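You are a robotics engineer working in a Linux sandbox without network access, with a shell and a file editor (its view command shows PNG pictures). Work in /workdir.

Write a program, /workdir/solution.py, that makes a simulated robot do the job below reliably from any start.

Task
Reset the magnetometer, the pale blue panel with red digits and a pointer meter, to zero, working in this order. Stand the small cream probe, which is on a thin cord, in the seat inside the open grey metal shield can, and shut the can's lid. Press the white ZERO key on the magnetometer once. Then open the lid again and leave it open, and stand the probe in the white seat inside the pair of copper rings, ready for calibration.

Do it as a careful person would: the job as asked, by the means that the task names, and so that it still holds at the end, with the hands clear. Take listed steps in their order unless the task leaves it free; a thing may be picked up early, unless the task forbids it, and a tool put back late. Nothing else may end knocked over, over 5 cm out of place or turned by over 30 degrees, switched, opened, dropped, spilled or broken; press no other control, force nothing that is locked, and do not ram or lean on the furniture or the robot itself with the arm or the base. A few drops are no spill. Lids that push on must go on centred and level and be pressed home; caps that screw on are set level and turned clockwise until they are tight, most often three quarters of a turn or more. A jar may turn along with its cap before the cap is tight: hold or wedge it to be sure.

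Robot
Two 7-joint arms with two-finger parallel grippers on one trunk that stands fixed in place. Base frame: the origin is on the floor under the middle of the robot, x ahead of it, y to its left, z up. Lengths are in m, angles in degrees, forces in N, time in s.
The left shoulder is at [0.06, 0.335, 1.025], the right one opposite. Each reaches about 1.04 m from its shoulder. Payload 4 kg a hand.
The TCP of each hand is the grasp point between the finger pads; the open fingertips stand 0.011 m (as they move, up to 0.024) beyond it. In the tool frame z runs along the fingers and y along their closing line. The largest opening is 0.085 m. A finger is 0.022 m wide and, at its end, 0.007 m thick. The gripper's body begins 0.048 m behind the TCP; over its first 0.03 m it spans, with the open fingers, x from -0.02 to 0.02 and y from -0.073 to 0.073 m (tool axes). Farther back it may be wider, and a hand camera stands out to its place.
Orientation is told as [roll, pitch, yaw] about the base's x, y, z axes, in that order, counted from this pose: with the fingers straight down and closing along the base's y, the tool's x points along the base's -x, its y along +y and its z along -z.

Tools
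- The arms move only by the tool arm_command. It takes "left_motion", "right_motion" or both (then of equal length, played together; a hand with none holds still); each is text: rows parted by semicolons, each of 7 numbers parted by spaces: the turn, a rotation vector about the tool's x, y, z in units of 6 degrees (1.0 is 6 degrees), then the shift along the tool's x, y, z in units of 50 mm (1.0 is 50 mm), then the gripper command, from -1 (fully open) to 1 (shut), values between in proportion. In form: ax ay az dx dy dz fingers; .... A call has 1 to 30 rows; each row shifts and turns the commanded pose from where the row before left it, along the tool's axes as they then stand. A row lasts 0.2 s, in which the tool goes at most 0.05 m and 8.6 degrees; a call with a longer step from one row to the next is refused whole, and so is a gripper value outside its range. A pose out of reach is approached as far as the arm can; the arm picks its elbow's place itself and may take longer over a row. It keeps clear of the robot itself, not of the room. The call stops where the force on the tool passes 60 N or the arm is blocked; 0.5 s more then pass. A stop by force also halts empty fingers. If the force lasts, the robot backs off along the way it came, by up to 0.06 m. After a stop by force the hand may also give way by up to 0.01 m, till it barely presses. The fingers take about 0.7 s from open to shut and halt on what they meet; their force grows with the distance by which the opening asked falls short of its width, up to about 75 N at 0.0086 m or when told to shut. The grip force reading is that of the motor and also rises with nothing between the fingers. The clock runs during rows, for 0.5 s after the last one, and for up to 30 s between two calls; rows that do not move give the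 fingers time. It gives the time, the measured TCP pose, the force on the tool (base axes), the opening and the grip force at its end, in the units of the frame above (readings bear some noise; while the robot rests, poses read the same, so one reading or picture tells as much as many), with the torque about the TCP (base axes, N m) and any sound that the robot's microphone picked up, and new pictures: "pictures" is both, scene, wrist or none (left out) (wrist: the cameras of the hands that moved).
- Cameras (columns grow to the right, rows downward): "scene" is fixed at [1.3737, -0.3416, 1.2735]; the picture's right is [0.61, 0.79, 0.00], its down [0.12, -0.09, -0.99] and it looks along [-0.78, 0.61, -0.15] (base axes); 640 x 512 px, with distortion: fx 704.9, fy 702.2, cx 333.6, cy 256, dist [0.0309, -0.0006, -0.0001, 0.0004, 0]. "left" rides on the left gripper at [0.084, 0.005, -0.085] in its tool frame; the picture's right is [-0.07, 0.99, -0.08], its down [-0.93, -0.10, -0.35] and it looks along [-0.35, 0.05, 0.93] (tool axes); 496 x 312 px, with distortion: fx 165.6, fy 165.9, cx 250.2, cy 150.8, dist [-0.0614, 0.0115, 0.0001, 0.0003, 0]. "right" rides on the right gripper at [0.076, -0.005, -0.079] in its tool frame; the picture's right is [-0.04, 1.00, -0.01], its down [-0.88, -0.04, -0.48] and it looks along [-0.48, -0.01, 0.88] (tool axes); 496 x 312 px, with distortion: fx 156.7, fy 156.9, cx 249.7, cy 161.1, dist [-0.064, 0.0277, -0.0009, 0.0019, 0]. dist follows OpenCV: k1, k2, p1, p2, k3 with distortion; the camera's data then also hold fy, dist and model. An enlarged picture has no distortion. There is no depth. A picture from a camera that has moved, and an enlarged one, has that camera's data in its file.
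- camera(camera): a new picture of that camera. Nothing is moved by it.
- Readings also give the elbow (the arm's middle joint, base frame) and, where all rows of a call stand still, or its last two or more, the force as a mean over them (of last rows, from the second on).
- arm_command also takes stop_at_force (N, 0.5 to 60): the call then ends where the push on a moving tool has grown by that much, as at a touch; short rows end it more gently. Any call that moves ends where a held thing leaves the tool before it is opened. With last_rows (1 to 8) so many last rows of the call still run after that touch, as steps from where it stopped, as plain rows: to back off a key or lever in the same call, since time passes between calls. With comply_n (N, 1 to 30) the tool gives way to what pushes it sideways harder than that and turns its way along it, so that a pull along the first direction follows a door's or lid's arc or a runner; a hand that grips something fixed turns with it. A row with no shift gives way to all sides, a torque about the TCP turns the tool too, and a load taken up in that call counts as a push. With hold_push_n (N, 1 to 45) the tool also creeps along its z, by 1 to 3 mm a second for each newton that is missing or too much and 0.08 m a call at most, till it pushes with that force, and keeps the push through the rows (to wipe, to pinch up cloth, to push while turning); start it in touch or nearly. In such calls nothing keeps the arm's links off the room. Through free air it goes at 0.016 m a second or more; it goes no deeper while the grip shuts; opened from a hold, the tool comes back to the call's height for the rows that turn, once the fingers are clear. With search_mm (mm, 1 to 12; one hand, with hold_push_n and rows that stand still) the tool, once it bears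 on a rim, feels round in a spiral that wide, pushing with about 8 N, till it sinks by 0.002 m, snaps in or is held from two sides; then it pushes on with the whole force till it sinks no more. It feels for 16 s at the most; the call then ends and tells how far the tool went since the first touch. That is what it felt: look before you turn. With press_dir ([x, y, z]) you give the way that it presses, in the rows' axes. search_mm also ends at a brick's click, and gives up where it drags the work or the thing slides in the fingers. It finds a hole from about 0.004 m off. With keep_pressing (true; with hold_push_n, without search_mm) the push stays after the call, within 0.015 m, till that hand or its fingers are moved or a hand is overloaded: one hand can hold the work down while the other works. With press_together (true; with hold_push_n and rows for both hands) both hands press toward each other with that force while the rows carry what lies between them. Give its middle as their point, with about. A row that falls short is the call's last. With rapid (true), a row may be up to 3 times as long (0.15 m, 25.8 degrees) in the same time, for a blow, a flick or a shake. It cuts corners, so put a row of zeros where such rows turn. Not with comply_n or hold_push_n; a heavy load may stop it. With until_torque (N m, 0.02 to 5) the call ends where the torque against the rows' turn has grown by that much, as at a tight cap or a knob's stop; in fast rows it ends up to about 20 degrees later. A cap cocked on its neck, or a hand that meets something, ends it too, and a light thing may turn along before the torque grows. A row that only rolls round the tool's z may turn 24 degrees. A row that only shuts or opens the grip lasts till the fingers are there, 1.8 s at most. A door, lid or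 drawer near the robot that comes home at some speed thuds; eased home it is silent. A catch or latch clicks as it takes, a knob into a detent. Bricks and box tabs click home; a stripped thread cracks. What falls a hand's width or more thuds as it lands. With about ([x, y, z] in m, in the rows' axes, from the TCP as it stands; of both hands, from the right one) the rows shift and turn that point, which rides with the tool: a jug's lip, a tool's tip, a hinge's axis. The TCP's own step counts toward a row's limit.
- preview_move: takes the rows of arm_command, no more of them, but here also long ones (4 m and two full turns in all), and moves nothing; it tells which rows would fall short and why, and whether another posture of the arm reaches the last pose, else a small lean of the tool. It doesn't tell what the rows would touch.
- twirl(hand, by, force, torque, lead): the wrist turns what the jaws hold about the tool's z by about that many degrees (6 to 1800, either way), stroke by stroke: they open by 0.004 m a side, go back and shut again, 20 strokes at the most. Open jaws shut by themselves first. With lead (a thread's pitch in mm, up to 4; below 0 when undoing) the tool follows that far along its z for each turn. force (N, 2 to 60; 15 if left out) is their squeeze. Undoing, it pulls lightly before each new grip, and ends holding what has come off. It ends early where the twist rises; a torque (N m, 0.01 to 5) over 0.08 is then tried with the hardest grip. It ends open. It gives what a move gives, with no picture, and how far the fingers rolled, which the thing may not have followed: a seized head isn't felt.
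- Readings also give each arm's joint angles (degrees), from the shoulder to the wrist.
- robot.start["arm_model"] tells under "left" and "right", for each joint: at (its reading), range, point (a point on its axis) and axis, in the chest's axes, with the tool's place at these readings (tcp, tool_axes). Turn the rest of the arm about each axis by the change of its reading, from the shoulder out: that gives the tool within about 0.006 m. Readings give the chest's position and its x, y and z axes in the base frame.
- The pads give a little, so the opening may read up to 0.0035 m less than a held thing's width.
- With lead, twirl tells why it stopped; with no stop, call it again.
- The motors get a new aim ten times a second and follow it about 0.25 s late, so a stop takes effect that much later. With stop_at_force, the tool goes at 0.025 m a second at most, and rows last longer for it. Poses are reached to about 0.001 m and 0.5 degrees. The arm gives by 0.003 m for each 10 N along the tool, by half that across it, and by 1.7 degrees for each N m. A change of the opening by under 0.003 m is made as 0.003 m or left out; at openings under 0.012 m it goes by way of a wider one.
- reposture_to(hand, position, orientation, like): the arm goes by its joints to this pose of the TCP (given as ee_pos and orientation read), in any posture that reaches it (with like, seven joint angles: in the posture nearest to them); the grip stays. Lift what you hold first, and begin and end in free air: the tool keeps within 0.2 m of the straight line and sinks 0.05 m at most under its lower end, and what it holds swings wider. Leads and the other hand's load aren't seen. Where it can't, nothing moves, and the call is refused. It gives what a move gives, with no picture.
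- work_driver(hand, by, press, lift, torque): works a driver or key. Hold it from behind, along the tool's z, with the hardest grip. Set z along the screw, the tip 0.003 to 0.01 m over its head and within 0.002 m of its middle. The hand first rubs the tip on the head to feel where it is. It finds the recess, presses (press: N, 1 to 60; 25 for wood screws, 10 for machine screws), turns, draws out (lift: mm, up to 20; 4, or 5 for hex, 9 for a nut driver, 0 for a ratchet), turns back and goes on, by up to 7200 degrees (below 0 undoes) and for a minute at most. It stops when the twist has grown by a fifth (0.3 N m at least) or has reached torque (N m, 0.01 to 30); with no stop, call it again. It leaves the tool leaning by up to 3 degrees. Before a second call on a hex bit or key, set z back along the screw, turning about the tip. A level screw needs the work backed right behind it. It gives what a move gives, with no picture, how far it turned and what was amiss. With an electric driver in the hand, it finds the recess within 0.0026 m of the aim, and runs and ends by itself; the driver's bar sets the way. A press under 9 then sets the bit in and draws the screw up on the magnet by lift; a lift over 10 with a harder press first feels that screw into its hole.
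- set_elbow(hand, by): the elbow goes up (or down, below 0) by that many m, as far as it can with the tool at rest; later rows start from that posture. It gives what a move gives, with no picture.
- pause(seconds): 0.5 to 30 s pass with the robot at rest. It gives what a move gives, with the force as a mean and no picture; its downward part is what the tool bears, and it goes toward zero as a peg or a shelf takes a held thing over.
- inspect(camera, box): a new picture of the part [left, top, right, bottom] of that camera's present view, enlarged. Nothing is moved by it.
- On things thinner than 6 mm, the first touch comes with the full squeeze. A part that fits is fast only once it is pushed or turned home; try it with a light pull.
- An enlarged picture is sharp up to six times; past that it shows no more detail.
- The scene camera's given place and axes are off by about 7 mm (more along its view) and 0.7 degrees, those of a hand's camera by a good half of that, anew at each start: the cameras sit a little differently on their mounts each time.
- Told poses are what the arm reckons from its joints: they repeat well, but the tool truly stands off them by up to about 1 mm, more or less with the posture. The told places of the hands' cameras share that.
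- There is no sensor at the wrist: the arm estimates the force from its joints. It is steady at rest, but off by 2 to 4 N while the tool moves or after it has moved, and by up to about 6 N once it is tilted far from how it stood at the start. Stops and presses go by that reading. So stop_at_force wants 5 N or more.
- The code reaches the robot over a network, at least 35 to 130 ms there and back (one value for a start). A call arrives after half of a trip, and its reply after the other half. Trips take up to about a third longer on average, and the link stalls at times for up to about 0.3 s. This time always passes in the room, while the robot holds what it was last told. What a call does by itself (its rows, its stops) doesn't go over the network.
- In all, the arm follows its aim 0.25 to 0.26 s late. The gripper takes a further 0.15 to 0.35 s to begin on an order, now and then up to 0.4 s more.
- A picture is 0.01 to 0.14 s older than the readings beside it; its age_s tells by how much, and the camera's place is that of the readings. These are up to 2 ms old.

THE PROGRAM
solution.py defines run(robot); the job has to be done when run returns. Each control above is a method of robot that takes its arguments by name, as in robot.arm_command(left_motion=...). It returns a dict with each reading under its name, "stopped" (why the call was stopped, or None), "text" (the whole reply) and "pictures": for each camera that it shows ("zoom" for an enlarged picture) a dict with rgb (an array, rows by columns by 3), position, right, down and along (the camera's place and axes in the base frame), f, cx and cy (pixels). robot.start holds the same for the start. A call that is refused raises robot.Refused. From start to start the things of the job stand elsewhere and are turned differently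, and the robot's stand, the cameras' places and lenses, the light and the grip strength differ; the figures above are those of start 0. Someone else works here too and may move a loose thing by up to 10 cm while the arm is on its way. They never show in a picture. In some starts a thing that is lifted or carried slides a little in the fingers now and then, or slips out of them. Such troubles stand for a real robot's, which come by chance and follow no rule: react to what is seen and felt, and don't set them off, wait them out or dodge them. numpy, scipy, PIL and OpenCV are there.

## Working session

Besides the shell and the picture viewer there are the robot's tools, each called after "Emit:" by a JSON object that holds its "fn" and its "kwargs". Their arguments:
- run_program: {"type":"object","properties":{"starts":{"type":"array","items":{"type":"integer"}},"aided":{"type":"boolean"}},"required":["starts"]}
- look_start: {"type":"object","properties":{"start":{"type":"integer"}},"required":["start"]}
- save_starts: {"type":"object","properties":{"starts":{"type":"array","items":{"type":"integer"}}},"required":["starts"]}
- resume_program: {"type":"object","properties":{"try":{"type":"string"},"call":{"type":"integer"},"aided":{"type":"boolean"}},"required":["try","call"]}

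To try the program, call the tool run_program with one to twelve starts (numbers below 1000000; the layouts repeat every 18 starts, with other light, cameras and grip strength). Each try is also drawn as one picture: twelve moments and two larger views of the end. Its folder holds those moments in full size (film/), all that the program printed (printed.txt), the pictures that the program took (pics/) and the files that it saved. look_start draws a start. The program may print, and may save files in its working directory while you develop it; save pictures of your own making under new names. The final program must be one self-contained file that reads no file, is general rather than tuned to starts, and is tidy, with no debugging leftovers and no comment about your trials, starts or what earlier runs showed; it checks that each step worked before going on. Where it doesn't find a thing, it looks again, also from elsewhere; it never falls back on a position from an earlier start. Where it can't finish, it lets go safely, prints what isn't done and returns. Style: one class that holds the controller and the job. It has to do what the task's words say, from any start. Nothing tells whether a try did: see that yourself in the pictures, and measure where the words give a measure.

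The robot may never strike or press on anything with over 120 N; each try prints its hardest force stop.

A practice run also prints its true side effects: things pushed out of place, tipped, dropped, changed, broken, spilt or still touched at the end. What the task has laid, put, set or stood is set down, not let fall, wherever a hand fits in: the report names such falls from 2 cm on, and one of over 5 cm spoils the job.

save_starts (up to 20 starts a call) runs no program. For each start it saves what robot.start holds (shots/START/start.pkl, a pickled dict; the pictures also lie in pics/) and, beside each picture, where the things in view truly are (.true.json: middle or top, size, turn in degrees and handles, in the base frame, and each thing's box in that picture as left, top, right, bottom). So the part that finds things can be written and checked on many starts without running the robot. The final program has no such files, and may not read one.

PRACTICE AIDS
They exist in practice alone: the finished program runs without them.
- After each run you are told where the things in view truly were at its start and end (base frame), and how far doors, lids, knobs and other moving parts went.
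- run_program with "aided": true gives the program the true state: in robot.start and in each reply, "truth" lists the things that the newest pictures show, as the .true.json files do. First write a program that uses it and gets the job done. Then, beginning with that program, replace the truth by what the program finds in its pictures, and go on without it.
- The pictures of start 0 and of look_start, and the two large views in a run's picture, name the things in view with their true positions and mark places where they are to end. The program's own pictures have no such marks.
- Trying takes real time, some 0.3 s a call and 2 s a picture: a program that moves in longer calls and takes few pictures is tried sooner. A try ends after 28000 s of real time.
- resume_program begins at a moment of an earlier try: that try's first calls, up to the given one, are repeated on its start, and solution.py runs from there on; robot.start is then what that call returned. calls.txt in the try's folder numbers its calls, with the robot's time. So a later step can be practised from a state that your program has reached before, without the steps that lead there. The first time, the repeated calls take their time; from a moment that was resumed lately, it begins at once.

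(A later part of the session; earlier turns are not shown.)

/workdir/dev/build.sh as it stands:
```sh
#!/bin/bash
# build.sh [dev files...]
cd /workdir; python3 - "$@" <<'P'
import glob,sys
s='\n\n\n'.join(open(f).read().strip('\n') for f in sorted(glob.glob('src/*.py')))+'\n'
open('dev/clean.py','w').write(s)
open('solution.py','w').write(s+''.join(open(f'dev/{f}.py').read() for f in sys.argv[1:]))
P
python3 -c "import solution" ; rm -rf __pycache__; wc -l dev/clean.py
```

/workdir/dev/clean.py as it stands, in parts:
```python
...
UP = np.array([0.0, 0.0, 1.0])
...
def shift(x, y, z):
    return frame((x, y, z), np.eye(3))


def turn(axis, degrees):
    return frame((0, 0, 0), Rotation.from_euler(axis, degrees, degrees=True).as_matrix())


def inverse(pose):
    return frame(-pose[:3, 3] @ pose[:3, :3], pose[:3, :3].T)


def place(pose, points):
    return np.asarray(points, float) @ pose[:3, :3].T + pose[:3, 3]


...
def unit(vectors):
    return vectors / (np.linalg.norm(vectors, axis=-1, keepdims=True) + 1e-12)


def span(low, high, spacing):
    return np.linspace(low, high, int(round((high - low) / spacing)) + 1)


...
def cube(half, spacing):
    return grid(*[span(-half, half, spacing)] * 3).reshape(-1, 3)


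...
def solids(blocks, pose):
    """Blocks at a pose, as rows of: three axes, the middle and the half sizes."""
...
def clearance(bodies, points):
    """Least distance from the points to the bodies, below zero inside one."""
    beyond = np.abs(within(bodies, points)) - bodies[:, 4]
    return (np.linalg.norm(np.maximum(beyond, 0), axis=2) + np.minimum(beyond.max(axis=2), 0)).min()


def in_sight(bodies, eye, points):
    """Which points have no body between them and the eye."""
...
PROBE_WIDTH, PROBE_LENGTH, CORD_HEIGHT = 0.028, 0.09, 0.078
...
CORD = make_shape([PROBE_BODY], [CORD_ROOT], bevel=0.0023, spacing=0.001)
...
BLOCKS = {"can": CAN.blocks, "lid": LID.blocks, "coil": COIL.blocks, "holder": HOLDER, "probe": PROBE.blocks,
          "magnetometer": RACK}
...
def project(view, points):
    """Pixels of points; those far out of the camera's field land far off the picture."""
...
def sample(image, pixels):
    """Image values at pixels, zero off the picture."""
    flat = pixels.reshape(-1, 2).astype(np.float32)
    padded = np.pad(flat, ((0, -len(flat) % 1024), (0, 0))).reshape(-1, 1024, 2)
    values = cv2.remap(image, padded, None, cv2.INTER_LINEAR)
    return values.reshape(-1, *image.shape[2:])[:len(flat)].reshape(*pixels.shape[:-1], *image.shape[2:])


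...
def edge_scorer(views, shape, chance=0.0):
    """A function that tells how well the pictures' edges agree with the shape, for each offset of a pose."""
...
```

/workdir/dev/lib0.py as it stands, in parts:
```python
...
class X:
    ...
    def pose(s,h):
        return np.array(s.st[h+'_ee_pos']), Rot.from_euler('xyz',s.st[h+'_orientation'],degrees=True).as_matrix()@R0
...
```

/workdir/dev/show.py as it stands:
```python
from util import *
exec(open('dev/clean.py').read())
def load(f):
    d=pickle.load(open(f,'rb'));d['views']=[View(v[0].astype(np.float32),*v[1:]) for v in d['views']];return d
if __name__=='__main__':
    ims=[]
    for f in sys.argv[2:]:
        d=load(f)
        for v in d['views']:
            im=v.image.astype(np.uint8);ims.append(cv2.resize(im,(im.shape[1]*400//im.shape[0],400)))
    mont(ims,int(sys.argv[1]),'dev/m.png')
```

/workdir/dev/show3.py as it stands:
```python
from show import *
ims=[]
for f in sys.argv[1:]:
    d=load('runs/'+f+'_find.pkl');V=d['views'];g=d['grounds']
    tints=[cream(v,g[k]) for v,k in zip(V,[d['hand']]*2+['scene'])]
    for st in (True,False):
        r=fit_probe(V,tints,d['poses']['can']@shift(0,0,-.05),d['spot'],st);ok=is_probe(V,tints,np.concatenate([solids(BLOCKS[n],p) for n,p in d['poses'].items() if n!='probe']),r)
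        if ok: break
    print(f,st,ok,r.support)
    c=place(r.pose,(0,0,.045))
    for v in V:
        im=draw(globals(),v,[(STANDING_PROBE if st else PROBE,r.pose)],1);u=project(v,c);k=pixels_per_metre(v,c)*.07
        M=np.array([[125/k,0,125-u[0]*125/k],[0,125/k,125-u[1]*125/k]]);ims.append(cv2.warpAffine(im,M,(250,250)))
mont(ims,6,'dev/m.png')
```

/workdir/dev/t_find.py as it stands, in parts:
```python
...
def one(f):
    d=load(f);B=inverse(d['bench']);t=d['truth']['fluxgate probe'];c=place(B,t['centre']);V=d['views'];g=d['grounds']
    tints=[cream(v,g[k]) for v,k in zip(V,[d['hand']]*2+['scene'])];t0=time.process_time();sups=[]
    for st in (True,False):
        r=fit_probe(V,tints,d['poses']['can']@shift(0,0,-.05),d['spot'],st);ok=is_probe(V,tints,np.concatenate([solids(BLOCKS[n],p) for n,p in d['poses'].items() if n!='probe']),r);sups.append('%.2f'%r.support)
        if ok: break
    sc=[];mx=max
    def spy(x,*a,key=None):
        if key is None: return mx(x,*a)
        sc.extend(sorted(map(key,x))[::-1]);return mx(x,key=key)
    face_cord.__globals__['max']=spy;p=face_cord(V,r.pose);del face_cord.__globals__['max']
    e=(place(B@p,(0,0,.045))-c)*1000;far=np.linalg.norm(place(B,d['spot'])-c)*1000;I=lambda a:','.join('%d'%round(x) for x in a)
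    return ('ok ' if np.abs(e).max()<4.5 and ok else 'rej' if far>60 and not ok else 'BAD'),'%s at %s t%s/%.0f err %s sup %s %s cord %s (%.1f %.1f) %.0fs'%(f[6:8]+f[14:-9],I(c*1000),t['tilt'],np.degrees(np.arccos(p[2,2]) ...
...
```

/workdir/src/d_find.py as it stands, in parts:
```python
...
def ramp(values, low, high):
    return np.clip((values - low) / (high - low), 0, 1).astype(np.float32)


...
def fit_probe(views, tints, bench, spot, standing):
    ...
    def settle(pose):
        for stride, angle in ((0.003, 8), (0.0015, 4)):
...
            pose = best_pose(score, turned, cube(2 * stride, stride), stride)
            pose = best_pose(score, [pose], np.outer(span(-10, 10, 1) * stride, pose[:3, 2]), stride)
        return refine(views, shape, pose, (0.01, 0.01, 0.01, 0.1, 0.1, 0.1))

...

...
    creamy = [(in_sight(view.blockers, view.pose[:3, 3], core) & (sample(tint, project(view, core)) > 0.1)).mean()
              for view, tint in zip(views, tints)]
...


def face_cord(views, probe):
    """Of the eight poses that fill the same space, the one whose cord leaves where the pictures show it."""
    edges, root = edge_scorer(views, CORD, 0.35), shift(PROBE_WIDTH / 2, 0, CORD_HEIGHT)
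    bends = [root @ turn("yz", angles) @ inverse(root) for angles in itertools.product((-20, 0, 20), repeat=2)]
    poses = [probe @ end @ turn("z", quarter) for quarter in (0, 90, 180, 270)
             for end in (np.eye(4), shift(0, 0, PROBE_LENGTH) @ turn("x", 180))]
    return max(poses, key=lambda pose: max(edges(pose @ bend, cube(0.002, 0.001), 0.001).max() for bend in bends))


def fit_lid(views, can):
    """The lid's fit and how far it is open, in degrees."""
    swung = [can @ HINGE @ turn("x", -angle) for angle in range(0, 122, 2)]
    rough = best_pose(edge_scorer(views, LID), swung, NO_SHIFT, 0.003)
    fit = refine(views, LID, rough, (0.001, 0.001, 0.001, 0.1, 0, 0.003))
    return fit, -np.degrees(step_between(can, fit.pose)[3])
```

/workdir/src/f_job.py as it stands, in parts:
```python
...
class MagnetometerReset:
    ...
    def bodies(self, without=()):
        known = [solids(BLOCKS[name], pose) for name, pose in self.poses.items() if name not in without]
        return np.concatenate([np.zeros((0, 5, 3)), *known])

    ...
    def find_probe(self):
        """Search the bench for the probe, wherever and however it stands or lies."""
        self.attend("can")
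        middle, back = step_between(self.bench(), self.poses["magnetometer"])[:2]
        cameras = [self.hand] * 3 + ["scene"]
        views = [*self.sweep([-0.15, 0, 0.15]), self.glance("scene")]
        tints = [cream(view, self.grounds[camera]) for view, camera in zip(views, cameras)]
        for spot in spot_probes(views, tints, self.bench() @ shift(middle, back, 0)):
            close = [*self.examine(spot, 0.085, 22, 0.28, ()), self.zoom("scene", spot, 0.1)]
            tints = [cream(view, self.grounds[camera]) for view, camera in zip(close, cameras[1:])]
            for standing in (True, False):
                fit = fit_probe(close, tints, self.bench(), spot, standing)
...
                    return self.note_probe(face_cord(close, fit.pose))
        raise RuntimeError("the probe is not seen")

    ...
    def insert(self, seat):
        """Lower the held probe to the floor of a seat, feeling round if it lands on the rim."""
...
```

View /workdir/dev/m.png

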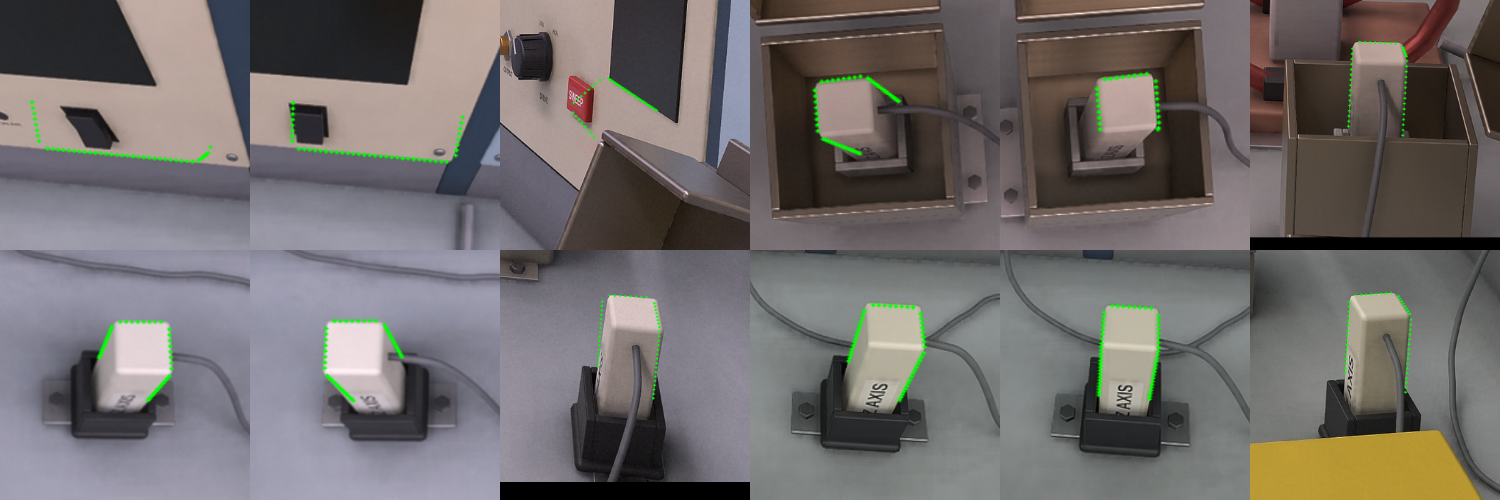

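```bash
cd /workdir && python3 - <<'E'
import sys;sys.path.insert(0,'dev');from ed import *
sub('d','''            turned = [pose @ inverse(foot) @ turn("xyz", angles) @ foot for angles in cube(angle, angle)]
''','''            turns = np.outer((-angle, 0, angle), UP) if standing else cube(angle, angle)
            turned = [pose @ inverse(foot) @ turn("xyz", angles) @ foot for angles in turns]
''')
cut('d','def is_probe(','def face_cord','''def is_probe(views, tints, bodies, fit):
    """Whether a fit is good, lies outside the bodies, and two views show cream where the probe should be."""
    core = place(fit.pose, np.outer(span(0.01, PROBE_LENGTH - 0.01, 0.005), UP))
    creamy = [(in_sight(view.blockers, view.pose[:3, 3], core) & (sample(tint, project(view, core)) > 0.1)).mean()
              for view, tint in zip(views, tints)]
    return fit.support > 0.6 and clearance(bodies, core) > 0.003 and sorted(creamy)[-2] > 0.25


''')
sub('f','if is_probe(close, tints, fit):','if is_probe(close, tints, self.bodies(), fit):')
s=open('dev/t_find.py').read().replace('ok=is_probe(V,tints,r)',"ok=is_probe(V,tints,np.concatenate([solids(BLOCKS[n],p) for n,p in d['poses'].items() if n!='probe']),r)");open('dev/t_find.py','w').write(s)
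s=open('dev/show3.py').read().replace('ok=is_probe(V,tints,r)',"ok=is_probe(V,tints,np.concatenate([solids(BLOCKS[n],p) for n,p in d['poses'].items() if n!='probe']),r)");open('dev/show3.py','w').write(s)
E
dev/build.sh wrap; time python3 dev/t_find.py runs/009_* runs/011_* runs/015_* runs/016_*
```

```text
1220 dev/clean.py
ok  114/032 at 210,81,3 t0/1 err -2,-2,1 sup 0.81 Y cord 1,0,0 (0.7 -0.1) 2s
ok  1517/042 at 211,80,3 t0/1 err 2,-2,1 sup 0.89 Y cord 1,0,0 (0.5 0.0) 1s
ok  156/042 at 210,80,3 t0/1 err 1,1,-1 sup 0.95 Y cord 1,0,0 (0.2 0.0) 1s
ok  156/158 at 181,-90,-5 t0/0 err 1,0,0 sup 0.82 Y cord 1,0,0 (0.8 0.0) 1s
ok  159/047 at 210,80,3 t0/2 err -1,1,-1 sup 0.65 Y cord 1,0,0 (0.6 0.2) 2s
rej 159/052 at 210,80,3 t0/74 err -548,141,32 sup 0.00/0.98 n cord 0,1,-1 (0.0 0.0) 8s
ok  159/057 at 210,80,3 t0/0 err -2,0,-1 sup 0.75 Y cord 1,0,0 (0.5 0.1) 1s
ok  1637/042 at 210,80,3 t0/0 err -1,0,0 sup 0.85 Y cord 1,0,0 (0.4 -0.2) 1s
ok  1638/042 at 210,80,3 t0/0 err 1,-2,0 sup 0.92 Y cord 1,0,0 (0.8 0.0) 2s
ok  1638/158 at 0,0,45 t0/0 err 1,-1,0 sup 0.89 Y cord 1,0,0 (0.9 0.0) 1s
ok  1638/172 at 0,0,45 t0/0 err 1,-2,0 sup 0.90 Y cord 1,0,0 (0.6 0.2) 1s
ok  1638/196 at 0,0,45 t0/1 err 2,-2,1 sup 0.88 Y cord 1,0,0 (0.7 0.4) 1s
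rej 1638/233 at -258,-31,70 t0/90 err -83,225,17 sup 0.39/0.70 n cord 0,1,-1 (0.0 0.0) 10s
ok  1638/247 at -258,-31,70 t0/1 err 1,-1,0 sup 0.81 Y cord 1,0,0 (0.4 0.0) 1s
rej 1638/252 at -258,-31,70 t0/42 err -198,247,-12 sup 0.00/0.83 n cord -1,0,1 (0.0 0.0) 8s
rej 1638/257 at -258,-31,70 t0/53 err -185,241,-3 sup 0.31/0.86 n cord 1,0,-1 (0.0 0.0) 10s
ok  1638/271 at -258,-31,70 t0/1 err 1,-1,0 sup 0.84 Y cord 1,0,0 (0.4 0.0) 1s
ok  1638/383 at 181,-68,-5 t0/0 err 0,-2,1 sup 0.84 Y cord 0,1,0 (0.8 -0.1) 1s
ok  1638/498 at 180,-64,-5 t0/0 err 1,-2,1 sup 0.79 Y cord -1,0,0 (0.5 -0.0) 1s
ok  1638/524 at 180,-64,-5 t0/0 err 0,-2,1 sup 0.90 Y cord -1,0,0 (0.5 0.0) 1s
ok  1641/047 at 210,79,3 t0/0 err -1,-1,0 sup 0.91 Y cord 1,0,0 (0.6 -0.2) 1s
ok  1642/042 at 210,80,3 t0/0 err 2,-3,2 sup 0.94 Y cord 1,0,0 (0.3 0.2) 1s
ok  1646/042 at 211,81,3 t0/1 err 1,-1,0 sup 0.94 Y cord 1,0,0 (0.9 -0.1) 1s
ok  1646/056 at 211,81,3 t0/0 err 1,-1,0 sup 0.87 Y cord 1,0,0 (0.9 -0.1) 1s
ok  1647/047 at 210,80,3 t0/0 err -1,0,0 sup 0.75 Y cord 1,0,0 (0.4 -0.1) 1s
ok  1648/042 at 210,81,3 t0/0 err 0,-4,1 sup 0.85 Y cord 1,0,0 (0.5 -0.2) 1s
ok  1648/251 at 182,-84,-5 t0/1 err 0,-1,0 sup 0.85 Y cord 1,0,0 (0.7 0.2) 1s
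ok  1652/042 at 210,80,3 t0/1 err -2,2,1 sup 0.90 Y cord 1,0,0 (0.8 -0.1) 1s
ok  1652/159 at 1,1,45 t0/0 err -1,1,1 sup 0.88 Y cord 1,0,0 (0.6 0.0) 1s
ok  1652/183 at 1,1,45 t0/0 err 0,1,1 sup 0.84 Y cord 1,0,0 (0.6 0.2) 1s
ok  1652/289 at 173,-70,-5 t0/1 err 0,3,0 sup 0.90 Y cord 1,0,0 (0.9 -0.1) 1s
ok  1652/313 at 173,-70,-5 t0/1 err -1,2,-1 sup 0.84 Y cord 1,0,0 (0.9 -0.2) 1s
ok  1652/422 at 181,-76,-5 t0/1 err 1,3,1 sup 0.90 Y cord 1,0,0 (0.8 0.0) 1s
rej 1652/462 at -258,-31,70 t0/85 err -90,238,25 sup 0.00/0.53 n cord 0,-1,1 (0.2 0.0) 9s
rej 1652/467 at -258,-31,70 t0/72 err -213,262,-19 sup 0.00/0.39 n cord -1,0,1 (0.0 0.0) 8s
ok  1652/472 at -258,-31,70 t0/1 err -2,0,0 sup 0.80 Y cord 1,0,0 (0.4 0.3) 1s
ok  1653/048 at 211,80,3 t0/1 err 0,0,-3 sup 0.89 Y cord 1,0,0 (0.7 0.0) 1s
real	0m58.429s
user	1m36.202s
sys	0m1.376s
```

```bash
cd /workdir && cp src/d_find.py /tmp/d_find.bak && python3 - <<'E'
import sys;sys.path.insert(0,'dev');from ed import *
cut('d','def face_cord(','def fit_lid','''def face_cord(views, probe):
    """Of the eight poses that fill the same space, the one whose cord leaves where the pictures show it."""
    edges, root = edge_scorer(views, CORD, 0.35), shift(PROBE_WIDTH / 2, 0, CORD_HEIGHT)
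    bends = [root @ turn("yz", angles) @ inverse(root) for angles in itertools.product((-20, 0, 20), repeat=2)]

    def dark_spot(view, face):
        eye, across = view.pose[:3, 3], place(face, np.outer(span(-0.005, 0.005, 0.001), (0, 1, 0)))
        shades = sample(view.image, project(view, across)).sum(axis=1) + 1
        shown = unit(eye - face[:3, 3]) @ face[:3, 0] > 0.35 and in_sight(view.blockers, eye, across).all()
        return shown * (ramp(shades.max() / shades.min(), 1.1, 1.5) - 0.5)

    def score(pose):
        return (max(edges(pose @ bend, cube(0.002, 0.001), 0.001).max() for bend in bends)
                + 0.6 * sum(dark_spot(view, pose @ root) for view in views) + 0.2 * pose[2, 2])

    return max((probe @ end @ turn("z", quarter) for quarter in (0, 90, 180, 270)
                for end in (np.eye(4), shift(0, 0, PROBE_LENGTH) @ turn("x", 180))), key=score)


''')
s=open('dev/t_find.py').read().replace("sc.extend(sorted(map(key,x))[::-1]);return mx(x,key=key)","x=list(x);sc.extend(sorted(map(key,x))[::-1]);return mx(x,key=key)");open('dev/t_find.py','w').write(s)
E
dev/build.sh wrap; time python3 dev/t_find.py runs/011_* runs/015_* runs/016_* | awk '{print $1,$2,$(NF-3),$(NF-2),$(NF-1)}' | paste - - - 
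```

```text
1230 dev/clean.py
ok 114/032 1,0,0 (1.2 -0.1)	ok 1517/042 1,0,0 (0.7 -0.2)	ok 156/042 1,0,0 (0.4 0.2)
ok 156/158 1,0,0 (1.0 -0.0)	ok 159/047 1,0,0 (1.1 0.3)	rej 159/052 0,1,-1 (0.1 0.1)
ok 159/057 1,0,0 (1.0 0.2)	ok 1637/042 1,0,0 (0.9 -0.1)	ok 1638/042 1,0,0 (1.3 -0.1)
ok 1638/158 1,0,0 (1.4 0.1)	ok 1638/172 1,0,0 (1.1 0.0)	ok 1638/196 1,0,0 (1.2 0.2)
rej 1638/233 0,1,1 (0.0 0.0)	ok 1638/247 1,0,0 (0.9 -0.1)	rej 1638/252 -1,0,1 (0.2 0.1)
rej 1638/257 1,0,-1 (0.1 0.1)	ok 1638/271 1,0,0 (0.9 -0.1)	ok 1638/383 0,1,0 (1.0 -0.3)
ok 1638/498 -1,0,0 (0.7 -0.2)	ok 1638/524 -1,0,0 (0.7 -0.2)	ok 1641/047 1,0,0 (1.1 -0.1)
ok 1642/042 1,0,0 (0.8 0.4)	ok 1646/042 1,0,0 (1.4 -0.1)	ok 1646/056 1,0,0 (1.4 0.1)
ok 1647/047 1,0,0 (0.9 -0.1)	ok 1648/042 1,0,0 (1.0 -0.1)	ok 1648/251 1,0,0 (1.5 -0.0)
ok 1652/042 1,0,0 (1.3 -0.1)	ok 1652/159 1,0,0 (1.1 0.1)	ok 1652/183 1,0,0 (1.1 -0.0)
ok 1652/289 1,0,0 (1.4 -0.3)	ok 1652/313 1,0,0 (1.4 -0.1)	ok 1652/422 1,0,0 (1.3 -0.2)
rej 1652/462 0,-1,1 (0.2 0.0)	rej 1652/467 -1,0,1 (0.1 0.1)	ok 1652/472 1,0,0 (0.9 0.1)
ok 1653/048 1,0,0 (1.2 -0.2)		
real	0m59.285s
user	1m37.910s
sys	0m1.687s
```

Emit:
{"fn": "run_program", "kwargs": {"starts": [36,38,39,43,48,52,27,40], "aided": true}}

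```text
start 36: the program ran to its end; ended at 317 s after 207 calls; force stops 0; side effects: none; picture: runs/019_start36/film.png
truly, at the start (base frame, m): fluxgate probe middle [0.723, 0.449, 0.902], turned -40.0 degrees; shield can seat top [0.511, 0.522, 0.899], turned -40.0 degrees; shield can lid middle [0.571, 0.606, 0.999], turned to 111.7 degrees (shut 0.0, open 115.0); magnetometer zero key middle [0.615, 0.718, 0.969], slid to -0.0 (shut 0.0, open 0.002); calibration coil seat top [0.292, 0.665, 0.924], turned -40.0 degrees; radiation counter volts dial middle [0.564, 0.75, 1.19], turned to -75.0 degrees (shut -75.0, open 75.0); radiation counter count key middle [0.661, 0.679, 1.18], slid to -0.0 (shut 0.0, open 0.002); radiation counter power switch middle [0.483, 0.825, 1.18], turned to -7.0 degrees (shut -7.0, open 7.0); magnetometer coil dial middle [0.541, 0.769, 0.979], turned to -75.0 degrees (shut -75.0, open 75.0)
truly, at the end (base frame, m): fluxgate probe middle [0.293, 0.664, 0.969], turned -40.0 degrees; shield can seat top [0.511, 0.522, 0.899], turned -40.0 degrees; shield can lid middle [0.57, 0.605, 1.001], turned to 109.0 degrees (shut 0.0, open 115.0); magnetometer zero key middle [0.615, 0.718, 0.969], slid to -0.0 (shut 0.0, open 0.002); calibration coil seat top [0.292, 0.665, 0.924], turned -40.0 degrees; probe cord middle [0.505, 0.558, 0.987]; radiation counter count key middle [0.661, 0.679, 1.18], slid to -0.0 (shut 0.0, open 0.002); radiation counter volts dial middle [0.564, 0.75, 1.19], turned to -75.0 degrees (shut -75.0, open 75.0)
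truly, parts that move: shield can lid turns from 0 (shut) to 115 (open) degrees: 111.7 at the start, -0 to 111.8 on the way, 109 at the end; magnetometer zero key slides from 0 (shut) to 2 (open) mm: -0 at the start, -0 to -0 on the way, -0 at the end; radiation counter volts dial turns from -75 (shut) to 75 (open) degrees: -75 at the start, -75 to -75 on the way, -75 at the end; radiation counter count key slides from 0 (shut) to 2 (open) mm: -0 at the start, -0 to -0 on the way, -0 at the end; radiation counter power switch turns from -7 (shut) to 7 (open) degrees: -7 at the start, -7 to -7 on the way, -7 at the end; magnetometer coil dial turns from -75 (shut) to 75 (open) degrees: -75 at the start, -75 to -75 on the way, -75 at the end; magnetometer scale key slides from 0 (shut) to 2 (open) mm: -0 at the start, -0 to -0 on the way, -0 at the end; magnetometer power switch turns from -7 (shut) to 7 (open) degrees: 7 at the start, 7 to 7 on the way, 7 at the end

start 38: the program ran to its end; ended at 277 s after 167 calls; force stops 0; side effects: none; picture: runs/019_start38/film.png
truly, at the start (base frame, m): fluxgate probe middle [0.777, 0.306, 0.903], turned -50.0 degrees; shield can seat top [0.581, 0.416, 0.9], turned -50.0 degrees; shield can lid middle [0.655, 0.487, 1.001], turned to 110.3 degrees (shut 0.0, open 115.0); magnetometer zero key middle [0.719, 0.589, 0.97], slid to -0.0 (shut 0.0, open 0.002); calibration coil seat top [0.392, 0.596, 0.925], turned -50.0 degrees; radiation counter power switch middle [0.608, 0.718, 1.182], turned to -7.0 degrees (shut -7.0, open 7.0); radiation counter volts dial middle [0.674, 0.63, 1.192], turned to -75.0 degrees (shut -75.0, open 75.0)
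truly, at the end (base frame, m): fluxgate probe middle [0.392, 0.593, 0.97], turned -51.0 degrees; shield can seat top [0.581, 0.416, 0.9], turned -50.0 degrees; shield can lid middle [0.656, 0.487, 1.0], turned to 111.6 degrees (shut 0.0, open 115.0); magnetometer zero key middle [0.719, 0.589, 0.97], slid to -0.0 (shut 0.0, open 0.002); calibration coil seat top [0.392, 0.596, 0.925], turned -50.0 degrees; probe cord middle [0.582, 0.452, 0.988]; radiation counter volts dial middle [0.674, 0.63, 1.192], turned to -75.0 degrees (shut -75.0, open 75.0); radiation counter count key middle [0.757, 0.543, 1.182], slid to -0.0 (shut 0.0, open 0.002); radiation counter power switch middle [0.608, 0.718, 1.182], turned to -7.0 degrees (shut -7.0, open 7.0); magnetometer coil dial middle [0.655, 0.653, 0.98], turned to -75.0 degrees (shut -75.0, open 75.0); magnetometer scale key middle [0.757, 0.543, 0.97], slid to -0.0 (shut 0.0, open 0.002)
truly, parts that move: shield can lid turns from 0 (shut) to 115 (open) degrees: 110.3 at the start, -0 to 111.9 on the way, 111.6 at the end; magnetometer zero key slides from 0 (shut) to 2 (open) mm: -0 at the start, -0 to -0 on the way, -0 at the end; radiation counter power switch turns from -7 (shut) to 7 (open) degrees: -7 at the start, -7 to -7 on the way, -7 at the end; radiation counter volts dial turns from -75 (shut) to 75 (open) degrees: -75 at the start, -75 to -75 on the way, -75 at the end; radiation counter count key slides from 0 (shut) to 2 (open) mm: -0 at the start, -0 to -0 on the way, -0 at the end; magnetometer coil dial turns from -75 (shut) to 75 (open) degrees: -75 at the start, -75 to -75 on the way, -75 at the end; magnetometer scale key slides from 0 (shut) to 2 (open) mm: -0 at the start, -0 to -0 on the way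, -0 at the end; magnetometer power switch turns from -7 (shut) to 7 (open) degrees: 7 at the start, 7 to 7 on the way, 7 at the end

start 39: the program ran to its end; ended at 456 s after 264 calls; force stops 0; side effects: none; picture: runs/019_start39/film.png
truly, at the start (base frame, m): fluxgate probe middle [0.751, -0.324, 0.906], turned -96.0 degrees; shield can lid middle [0.796, -0.111, 1.003], turned to 111.3 degrees (shut 0.0, open 115.0); magnetometer zero key middle [0.913, -0.084, 0.973], slid to -0.0 (shut 0.0, open 0.002); calibration coil seat top [0.689, 0.154, 0.928], turned -96.0 degrees; lead castle lid middle [0.623, -0.583, 0.964], turned to -0.0 degrees (shut 0.0, open 105.0)
truly, at the end (base frame, m): fluxgate probe middle [0.687, 0.153, 0.973], turned -98.0 degrees; shield can seat top [0.693, -0.107, 0.903], turned -96.0 degrees; shield can lid middle [0.794, -0.11, 1.006], turned to 108.2 degrees (shut 0.0, open 115.0); magnetometer zero key middle [0.913, -0.084, 0.973], slid to -0.0 (shut 0.0, open 0.002); calibration coil seat top [0.689, 0.154, 0.928], turned -96.0 degrees; lead castle lid middle [0.623, -0.583, 0.964], turned to -0.0 degrees (shut 0.0, open 105.0); probe cord middle [0.72, -0.083, 0.99]
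truly, parts that move: shield can lid turns from 0 (shut) to 115 (open) degrees: 111.3 at the start, -0 to 111.6 on the way, 108.2 at the end; magnetometer zero key slides from 0 (shut) to 2 (open) mm: -0 at the start, -0 to -0 on the way, -0 at the end; lead castle lid turns from 0 (shut) to 105 (open) degrees: -0 at the start, -0 to -0 on the way, -0 at the end; radiation counter count key slides from 0 (shut) to 2 (open) mm: -0 at the start, -0 to -0 on the way, -0 at the end; radiation counter volts dial turns from -75 (shut) to 75 (open) degrees: -75 at the start, -75 to -75 on the way, -75 at the end; magnetometer scale key slides from 0 (shut) to 2 (open) mm: -0 at the start, -0 to -0 on the way, -0 at the end; magnetometer coil dial turns from -75 (shut) to 75 (open) degrees: -75 at the start, -75 to -75 on the way, -75 at the end; radiation counter power switch turns from -7 (shut) to 7 (open) degrees: -7 at the start, -7 to -7 on the way, -7 at the end
Trouble: the arm fell short of a pose
Trouble: the arm fell short of a pose
Trouble: stopped in row 8 (left hand): the arm was blocked (hand on the other arm); the commanded pose is now the measured one
Trouble: the arm fell short of a pose
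Trouble: the arm fell short of a pose
Trouble: the arm fell short of a pose
Trouble: the arm fell short of a pose
Trouble: the lid is not seen
Trouble: the lid is not seen

start 43: the program ran to its end; ended at 295 s after 174 calls; force stops 0; side effects: none; picture: runs/019_start43/film.png
truly, at the start (base frame, m): fluxgate probe middle [0.75, -0.341, 0.901], turned -94.0 degrees; shield can lid middle [0.786, -0.125, 0.998], turned to 111.0 degrees (shut 0.0, open 115.0); magnetometer zero key middle [0.902, -0.095, 0.968], slid to -0.0 (shut 0.0, open 0.002); calibration coil seat top [0.669, 0.135, 0.923], turned -94.0 degrees
truly, at the end (base frame, m): fluxgate probe middle [0.668, 0.134, 0.968], turned -96.0 degrees; shield can seat top [0.683, -0.126, 0.898], turned -94.0 degrees; shield can lid middle [0.785, -0.125, 1.0], turned to 109.1 degrees (shut 0.0, open 115.0); magnetometer zero key middle [0.902, -0.095, 0.968], slid to -0.0 (shut 0.0, open 0.002); calibration coil seat top [0.669, 0.135, 0.923], turned -94.0 degrees; lead castle lid middle [0.632, -0.604, 0.959], turned to -0.0 degrees (shut 0.0, open 105.0); probe cord middle [0.709, -0.098, 0.987]
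truly, parts that move: shield can lid turns from 0 (shut) to 115 (open) degrees: 111 at the start, -0 to 111.8 on the way, 109.1 at the end; magnetometer zero key slides from 0 (shut) to 2 (open) mm: -0 at the start, -0 to -0 on the way, -0 at the end; lead castle lid turns from 0 (shut) to 105 (open) degrees: -0 at the start, -0 to -0 on the way, -0 at the end; radiation counter count key slides from 0 (shut) to 2 (open) mm: -0 at the start, -0 to -0 on the way, -0 at the end; radiation counter volts dial turns from -75 (shut) to 75 (open) degrees: -75 at the start, -75 to -75 on the way, -75 at the end; magnetometer scale key slides from 0 (shut) to 2 (open) mm: -0 at the start, -0 to -0 on the way, -0 at the end; magnetometer coil dial turns from -75 (shut) to 75 (open) degrees: -75 at the start, -75 to -75 on the way, -75 at the end; radiation counter power switch turns from -7 (shut) to 7 (open) degrees: -7 at the start, -7 to -7 on the way, -7 at the end

start 48: the program ran to its end; ended at 650 s after 272 calls; force stops 0; side effects: probe was dropped, not set down; picture: runs/019_start48/film.png
truly, at the start (base frame, m): fluxgate probe middle [0.71, 0.463, 0.906], turned -39.0 degrees; shield can seat top [0.497, 0.534, 0.903], turned -39.0 degrees; shield can lid middle [0.553, 0.614, 1.011], turned to 102.7 degrees (shut 0.0, open 115.0); magnetometer zero key middle [0.6, 0.73, 0.973], slid to -0.0 (shut 0.0, open 0.002); calibration coil seat top [0.277, 0.676, 0.928], turned -39.0 degrees; radiation counter volts dial middle [0.548, 0.762, 1.194], turned to -75.0 degrees (shut -75.0, open 75.0); radiation counter count key middle [0.646, 0.692, 1.184], slid to -0.0 (shut 0.0, open 0.002); radiation counter power switch middle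 [0.467, 0.836, 1.185], turned to -7.0 degrees (shut -7.0, open 7.0)
truly, at the end (base frame, m): fluxgate probe middle [0.754, 0.33, 0.869], turned 64.0 degrees; shield can seat top [0.497, 0.534, 0.903], turned -39.0 degrees; shield can lid middle [0.553, 0.614, 1.011], turned to 102.7 degrees (shut 0.0, open 115.0); magnetometer zero key middle [0.6, 0.73, 0.973], slid to -0.0 (shut 0.0, open 0.002); calibration coil seat top [0.277, 0.676, 0.928], turned -39.0 degrees; radiation counter count key middle [0.646, 0.692, 1.184], slid to -0.0 (shut 0.0, open 0.002); radiation counter volts dial middle [0.548, 0.762, 1.194], turned to -75.0 degrees (shut -75.0, open 75.0)
truly, parts that move: shield can lid turns from 0 (shut) to 115 (open) degrees: 102.7 at the start, 102.7 to 102.7 on the way, 102.7 at the end; magnetometer zero key slides from 0 (shut) to 2 (open) mm: -0 at the start, -0 to -0 on the way, -0 at the end; radiation counter volts dial turns from -75 (shut) to 75 (open) degrees: -75 at the start, -75 to -75 on the way, -75 at the end; radiation counter count key slides from 0 (shut) to 2 (open) mm: -0 at the start, -0 to -0 on the way, -0 at the end; radiation counter power switch turns from -7 (shut) to 7 (open) degrees: -7 at the start, -7 to -7 on the way, -7 at the end; magnetometer scale key slides from 0 (shut) to 2 (open) mm: -0 at the start, -0 to -0 on the way, -0 at the end; magnetometer coil dial turns from -75 (shut) to 75 (open) degrees: -75 at the start, -75 to -75 on the way, -75 at the end; magnetometer power switch turns from -7 (shut) to 7 (open) degrees: 7 at the start, 7 to 7 on the way, 7 at the end
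Trouble: the probe slipped out of the fingers
Trouble: the probe is not where it was expected
Trouble: the probe is not seen
Trouble: the probe is not seen
Trouble: the probe is not where it was expected
Trouble: the probe is not seen
Trouble: the probe is not seen
Trouble: the probe is not where it was expected
Trouble: the probe is not seen
Trouble: the probe is not seen
Not done: standing the probe in the can; shutting the lid; pressing ZERO; opening the lid again; standing the probe between the rings; seeing that the lid has stayed open

start 52: the program ran to its end; ended at 289 s after 188 calls; force stops 0; side effects: none; picture: runs/019_start52/film.png
truly, at the start (base frame, m): fluxgate probe middle [0.682, 0.46, 0.897], turned -38.0 degrees; shield can seat top [0.467, 0.527, 0.894], turned -38.0 degrees; shield can lid middle [0.527, 0.614, 0.991], turned to 115.0 degrees (shut 0.0, open 115.0); magnetometer zero key middle [0.566, 0.725, 0.964], slid to -0.0 (shut 0.0, open 0.002); calibration coil seat top [0.244, 0.664, 0.919], turned -38.0 degrees
truly, at the end (base frame, m): fluxgate probe middle [0.245, 0.661, 0.964], turned -38.0 degrees; shield can seat top [0.467, 0.527, 0.894], turned -38.0 degrees; shield can lid middle [0.525, 0.612, 0.996], turned to 109.7 degrees (shut 0.0, open 115.0); magnetometer zero key middle [0.566, 0.725, 0.964], slid to -0.0 (shut 0.0, open 0.002); calibration coil seat top [0.244, 0.664, 0.919], turned -38.0 degrees; probe cord middle [0.46, 0.562, 0.982]; radiation counter count key middle [0.613, 0.688, 1.175], slid to -0.0 (shut 0.0, open 0.002); radiation counter volts dial middle [0.514, 0.756, 1.185], turned to -75.0 degrees (shut -75.0, open 75.0)
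truly, parts that move: shield can lid turns from 0 (shut) to 115 (open) degrees: 115 at the start, -0 to 115 on the way, 109.7 at the end; magnetometer zero key slides from 0 (shut) to 2 (open) mm: -0 at the start, -0 to -0 on the way, -0 at the end; radiation counter count key slides from 0 (shut) to 2 (open) mm: -0 at the start, -0 to -0 on the way, -0 at the end; radiation counter volts dial turns from -75 (shut) to 75 (open) degrees: -75 at the start, -75 to -75 on the way, -75 at the end; magnetometer scale key slides from 0 (shut) to 2 (open) mm: -0 at the start, -0 to -0 on the way, -0 at the end; magnetometer coil dial turns from -75 (shut) to 75 (open) degrees: -75 at the start, -75 to -75 on the way, -75 at the end; radiation counter power switch turns from -7 (shut) to 7 (open) degrees: -7 at the start, -7 to -7 on the way, -7 at the end; magnetometer power switch turns from -7 (shut) to 7 (open) degrees: 7 at the start, 7 to 7 on the way, 7 at the end

start 27: the program ran to its end; ended at 368 s after 210 calls; force stops 0; side effects: none; picture: runs/019_start27/film.png
truly, at the start (base frame, m): fluxgate probe middle [0.833, -0.23, 0.912], turned -87.0 degrees; shield can lid middle [0.849, -0.012, 1.006], turned to 115.0 degrees (shut 0.0, open 115.0); magnetometer zero key middle [0.959, 0.031, 0.979], slid to -0.0 (shut 0.0, open 0.002); calibration coil seat top [0.702, 0.235, 0.934], turned -87.0 degrees
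truly, at the end (base frame, m): fluxgate probe middle [0.7, 0.232, 0.979], turned -88.0 degrees; shield can seat top [0.744, -0.024, 0.909], turned -87.0 degrees; shield can lid middle [0.843, -0.012, 1.013], turned to 106.5 degrees (shut 0.0, open 115.0); magnetometer zero key middle [0.959, 0.031, 0.979], slid to -0.0 (shut 0.0, open 0.002); calibration coil seat top [0.702, 0.235, 0.934], turned -87.0 degrees; lead castle lid middle [0.744, -0.504, 0.97], turned to -0.0 degrees (shut 0.0, open 105.0)
truly, parts that move: shield can lid turns from 0 (shut) to 115 (open) degrees: 115 at the start, -0 to 115 on the way, 106.5 at the end; magnetometer zero key slides from 0 (shut) to 2 (open) mm: -0 at the start, -0 to -0 on the way, -0 at the end; lead castle lid turns from 0 (shut) to 105 (open) degrees: -0 at the start, -0 to -0 on the way, -0 at the end; radiation counter count key slides from 0 (shut) to 2 (open) mm: -0 at the start, -0 to -0 on the way, -0 at the end; radiation counter volts dial turns from -75 (shut) to 75 (open) degrees: -75 at the start, -75 to -75 on the way, -75 at the end; magnetometer scale key slides from 0 (shut) to 2 (open) mm: -0 at the start, -0 to -0 on the way, -0 at the end; magnetometer coil dial turns from -75 (shut) to 75 (open) degrees: -75 at the start, -75 to -75 on the way, -75 at the end; radiation counter power switch turns from -7 (shut) to 7 (open) degrees: -7 at the start, -7 to -7 on the way, -7 at the end
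Trouble: the probe slipped out of the fingers

start 40: the program ran to its end; ended at 323 s after 206 calls; force stops 0; side effects: none; picture: runs/019_start40/film.png
truly, at the start (base frame, m): fluxgate probe middle [0.699, 0.402, 0.911], turned -42.0 degrees; shield can seat top [0.489, 0.483, 0.908], turned -42.0 degrees; shield can lid middle [0.552, 0.564, 1.011], turned to 108.9 degrees (shut 0.0, open 115.0); magnetometer zero key middle [0.602, 0.674, 0.978], slid to -0.0 (shut 0.0, open 0.002); calibration coil seat top [0.276, 0.635, 0.933], turned -42.0 degrees; radiation counter volts dial middle [0.552, 0.709, 1.2], turned to -75.0 degrees (shut -75.0, open 75.0); radiation counter count key middle [0.646, 0.634, 1.19], slid to -0.0 (shut 0.0, open 0.002); radiation counter power switch middle [0.474, 0.787, 1.19], turned to -7.0 degrees (shut -7.0, open 7.0); magnetometer coil dial middle [0.529, 0.729, 0.988], turned to -75.0 degrees (shut -75.0, open 75.0)
truly, at the end (base frame, m): fluxgate probe middle [0.28, 0.635, 0.978], turned -42.0 degrees; shield can seat top [0.489, 0.483, 0.908], turned -42.0 degrees; shield can lid middle [0.553, 0.564, 1.01], turned to 109.8 degrees (shut 0.0, open 115.0); magnetometer zero key middle [0.602, 0.674, 0.978], slid to -0.0 (shut 0.0, open 0.002); calibration coil seat top [0.276, 0.635, 0.933], turned -42.0 degrees; probe cord middle [0.484, 0.519, 0.996]; radiation counter count key middle [0.646, 0.634, 1.19], slid to -0.0 (shut 0.0, open 0.002); radiation counter volts dial middle [0.552, 0.709, 1.2], turned to -75.0 degrees (shut -75.0, open 75.0); magnetometer scale key middle [0.646, 0.634, 0.978], slid to -0.0 (shut 0.0, open 0.002)
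truly, parts that move: shield can lid turns from 0 (shut) to 115 (open) degrees: 108.9 at the start, -0 to 109.8 on the way, 109.8 at the end; magnetometer zero key slides from 0 (shut) to 2 (open) mm: -0 at the start, -0 to -0 on the way, -0 at the end; radiation counter volts dial turns from -75 (shut) to 75 (open) degrees: -75 at the start, -75 to -75 on the way, -75 at the end; radiation counter count key slides from 0 (shut) to 2 (open) mm: -0 at the start, -0 to -0 on the way, -0 at the end; radiation counter power switch turns from -7 (shut) to 7 (open) degrees: -7 at the start, -7 to -7 on the way, -7 at the end; magnetometer coil dial turns from -75 (shut) to 75 (open) degrees: -75 at the start, -75 to -75 on the way, -75 at the end; magnetometer scale key slides from 0 (shut) to 2 (open) mm: -0 at the start, -0 to -0 on the way, -0 at the end; magnetometer power switch turns from -7 (shut) to 7 (open) degrees: 7 at the start, 7 to 7 on the way, 7 at the end
Trouble: the probe slipped out of the fingers
```

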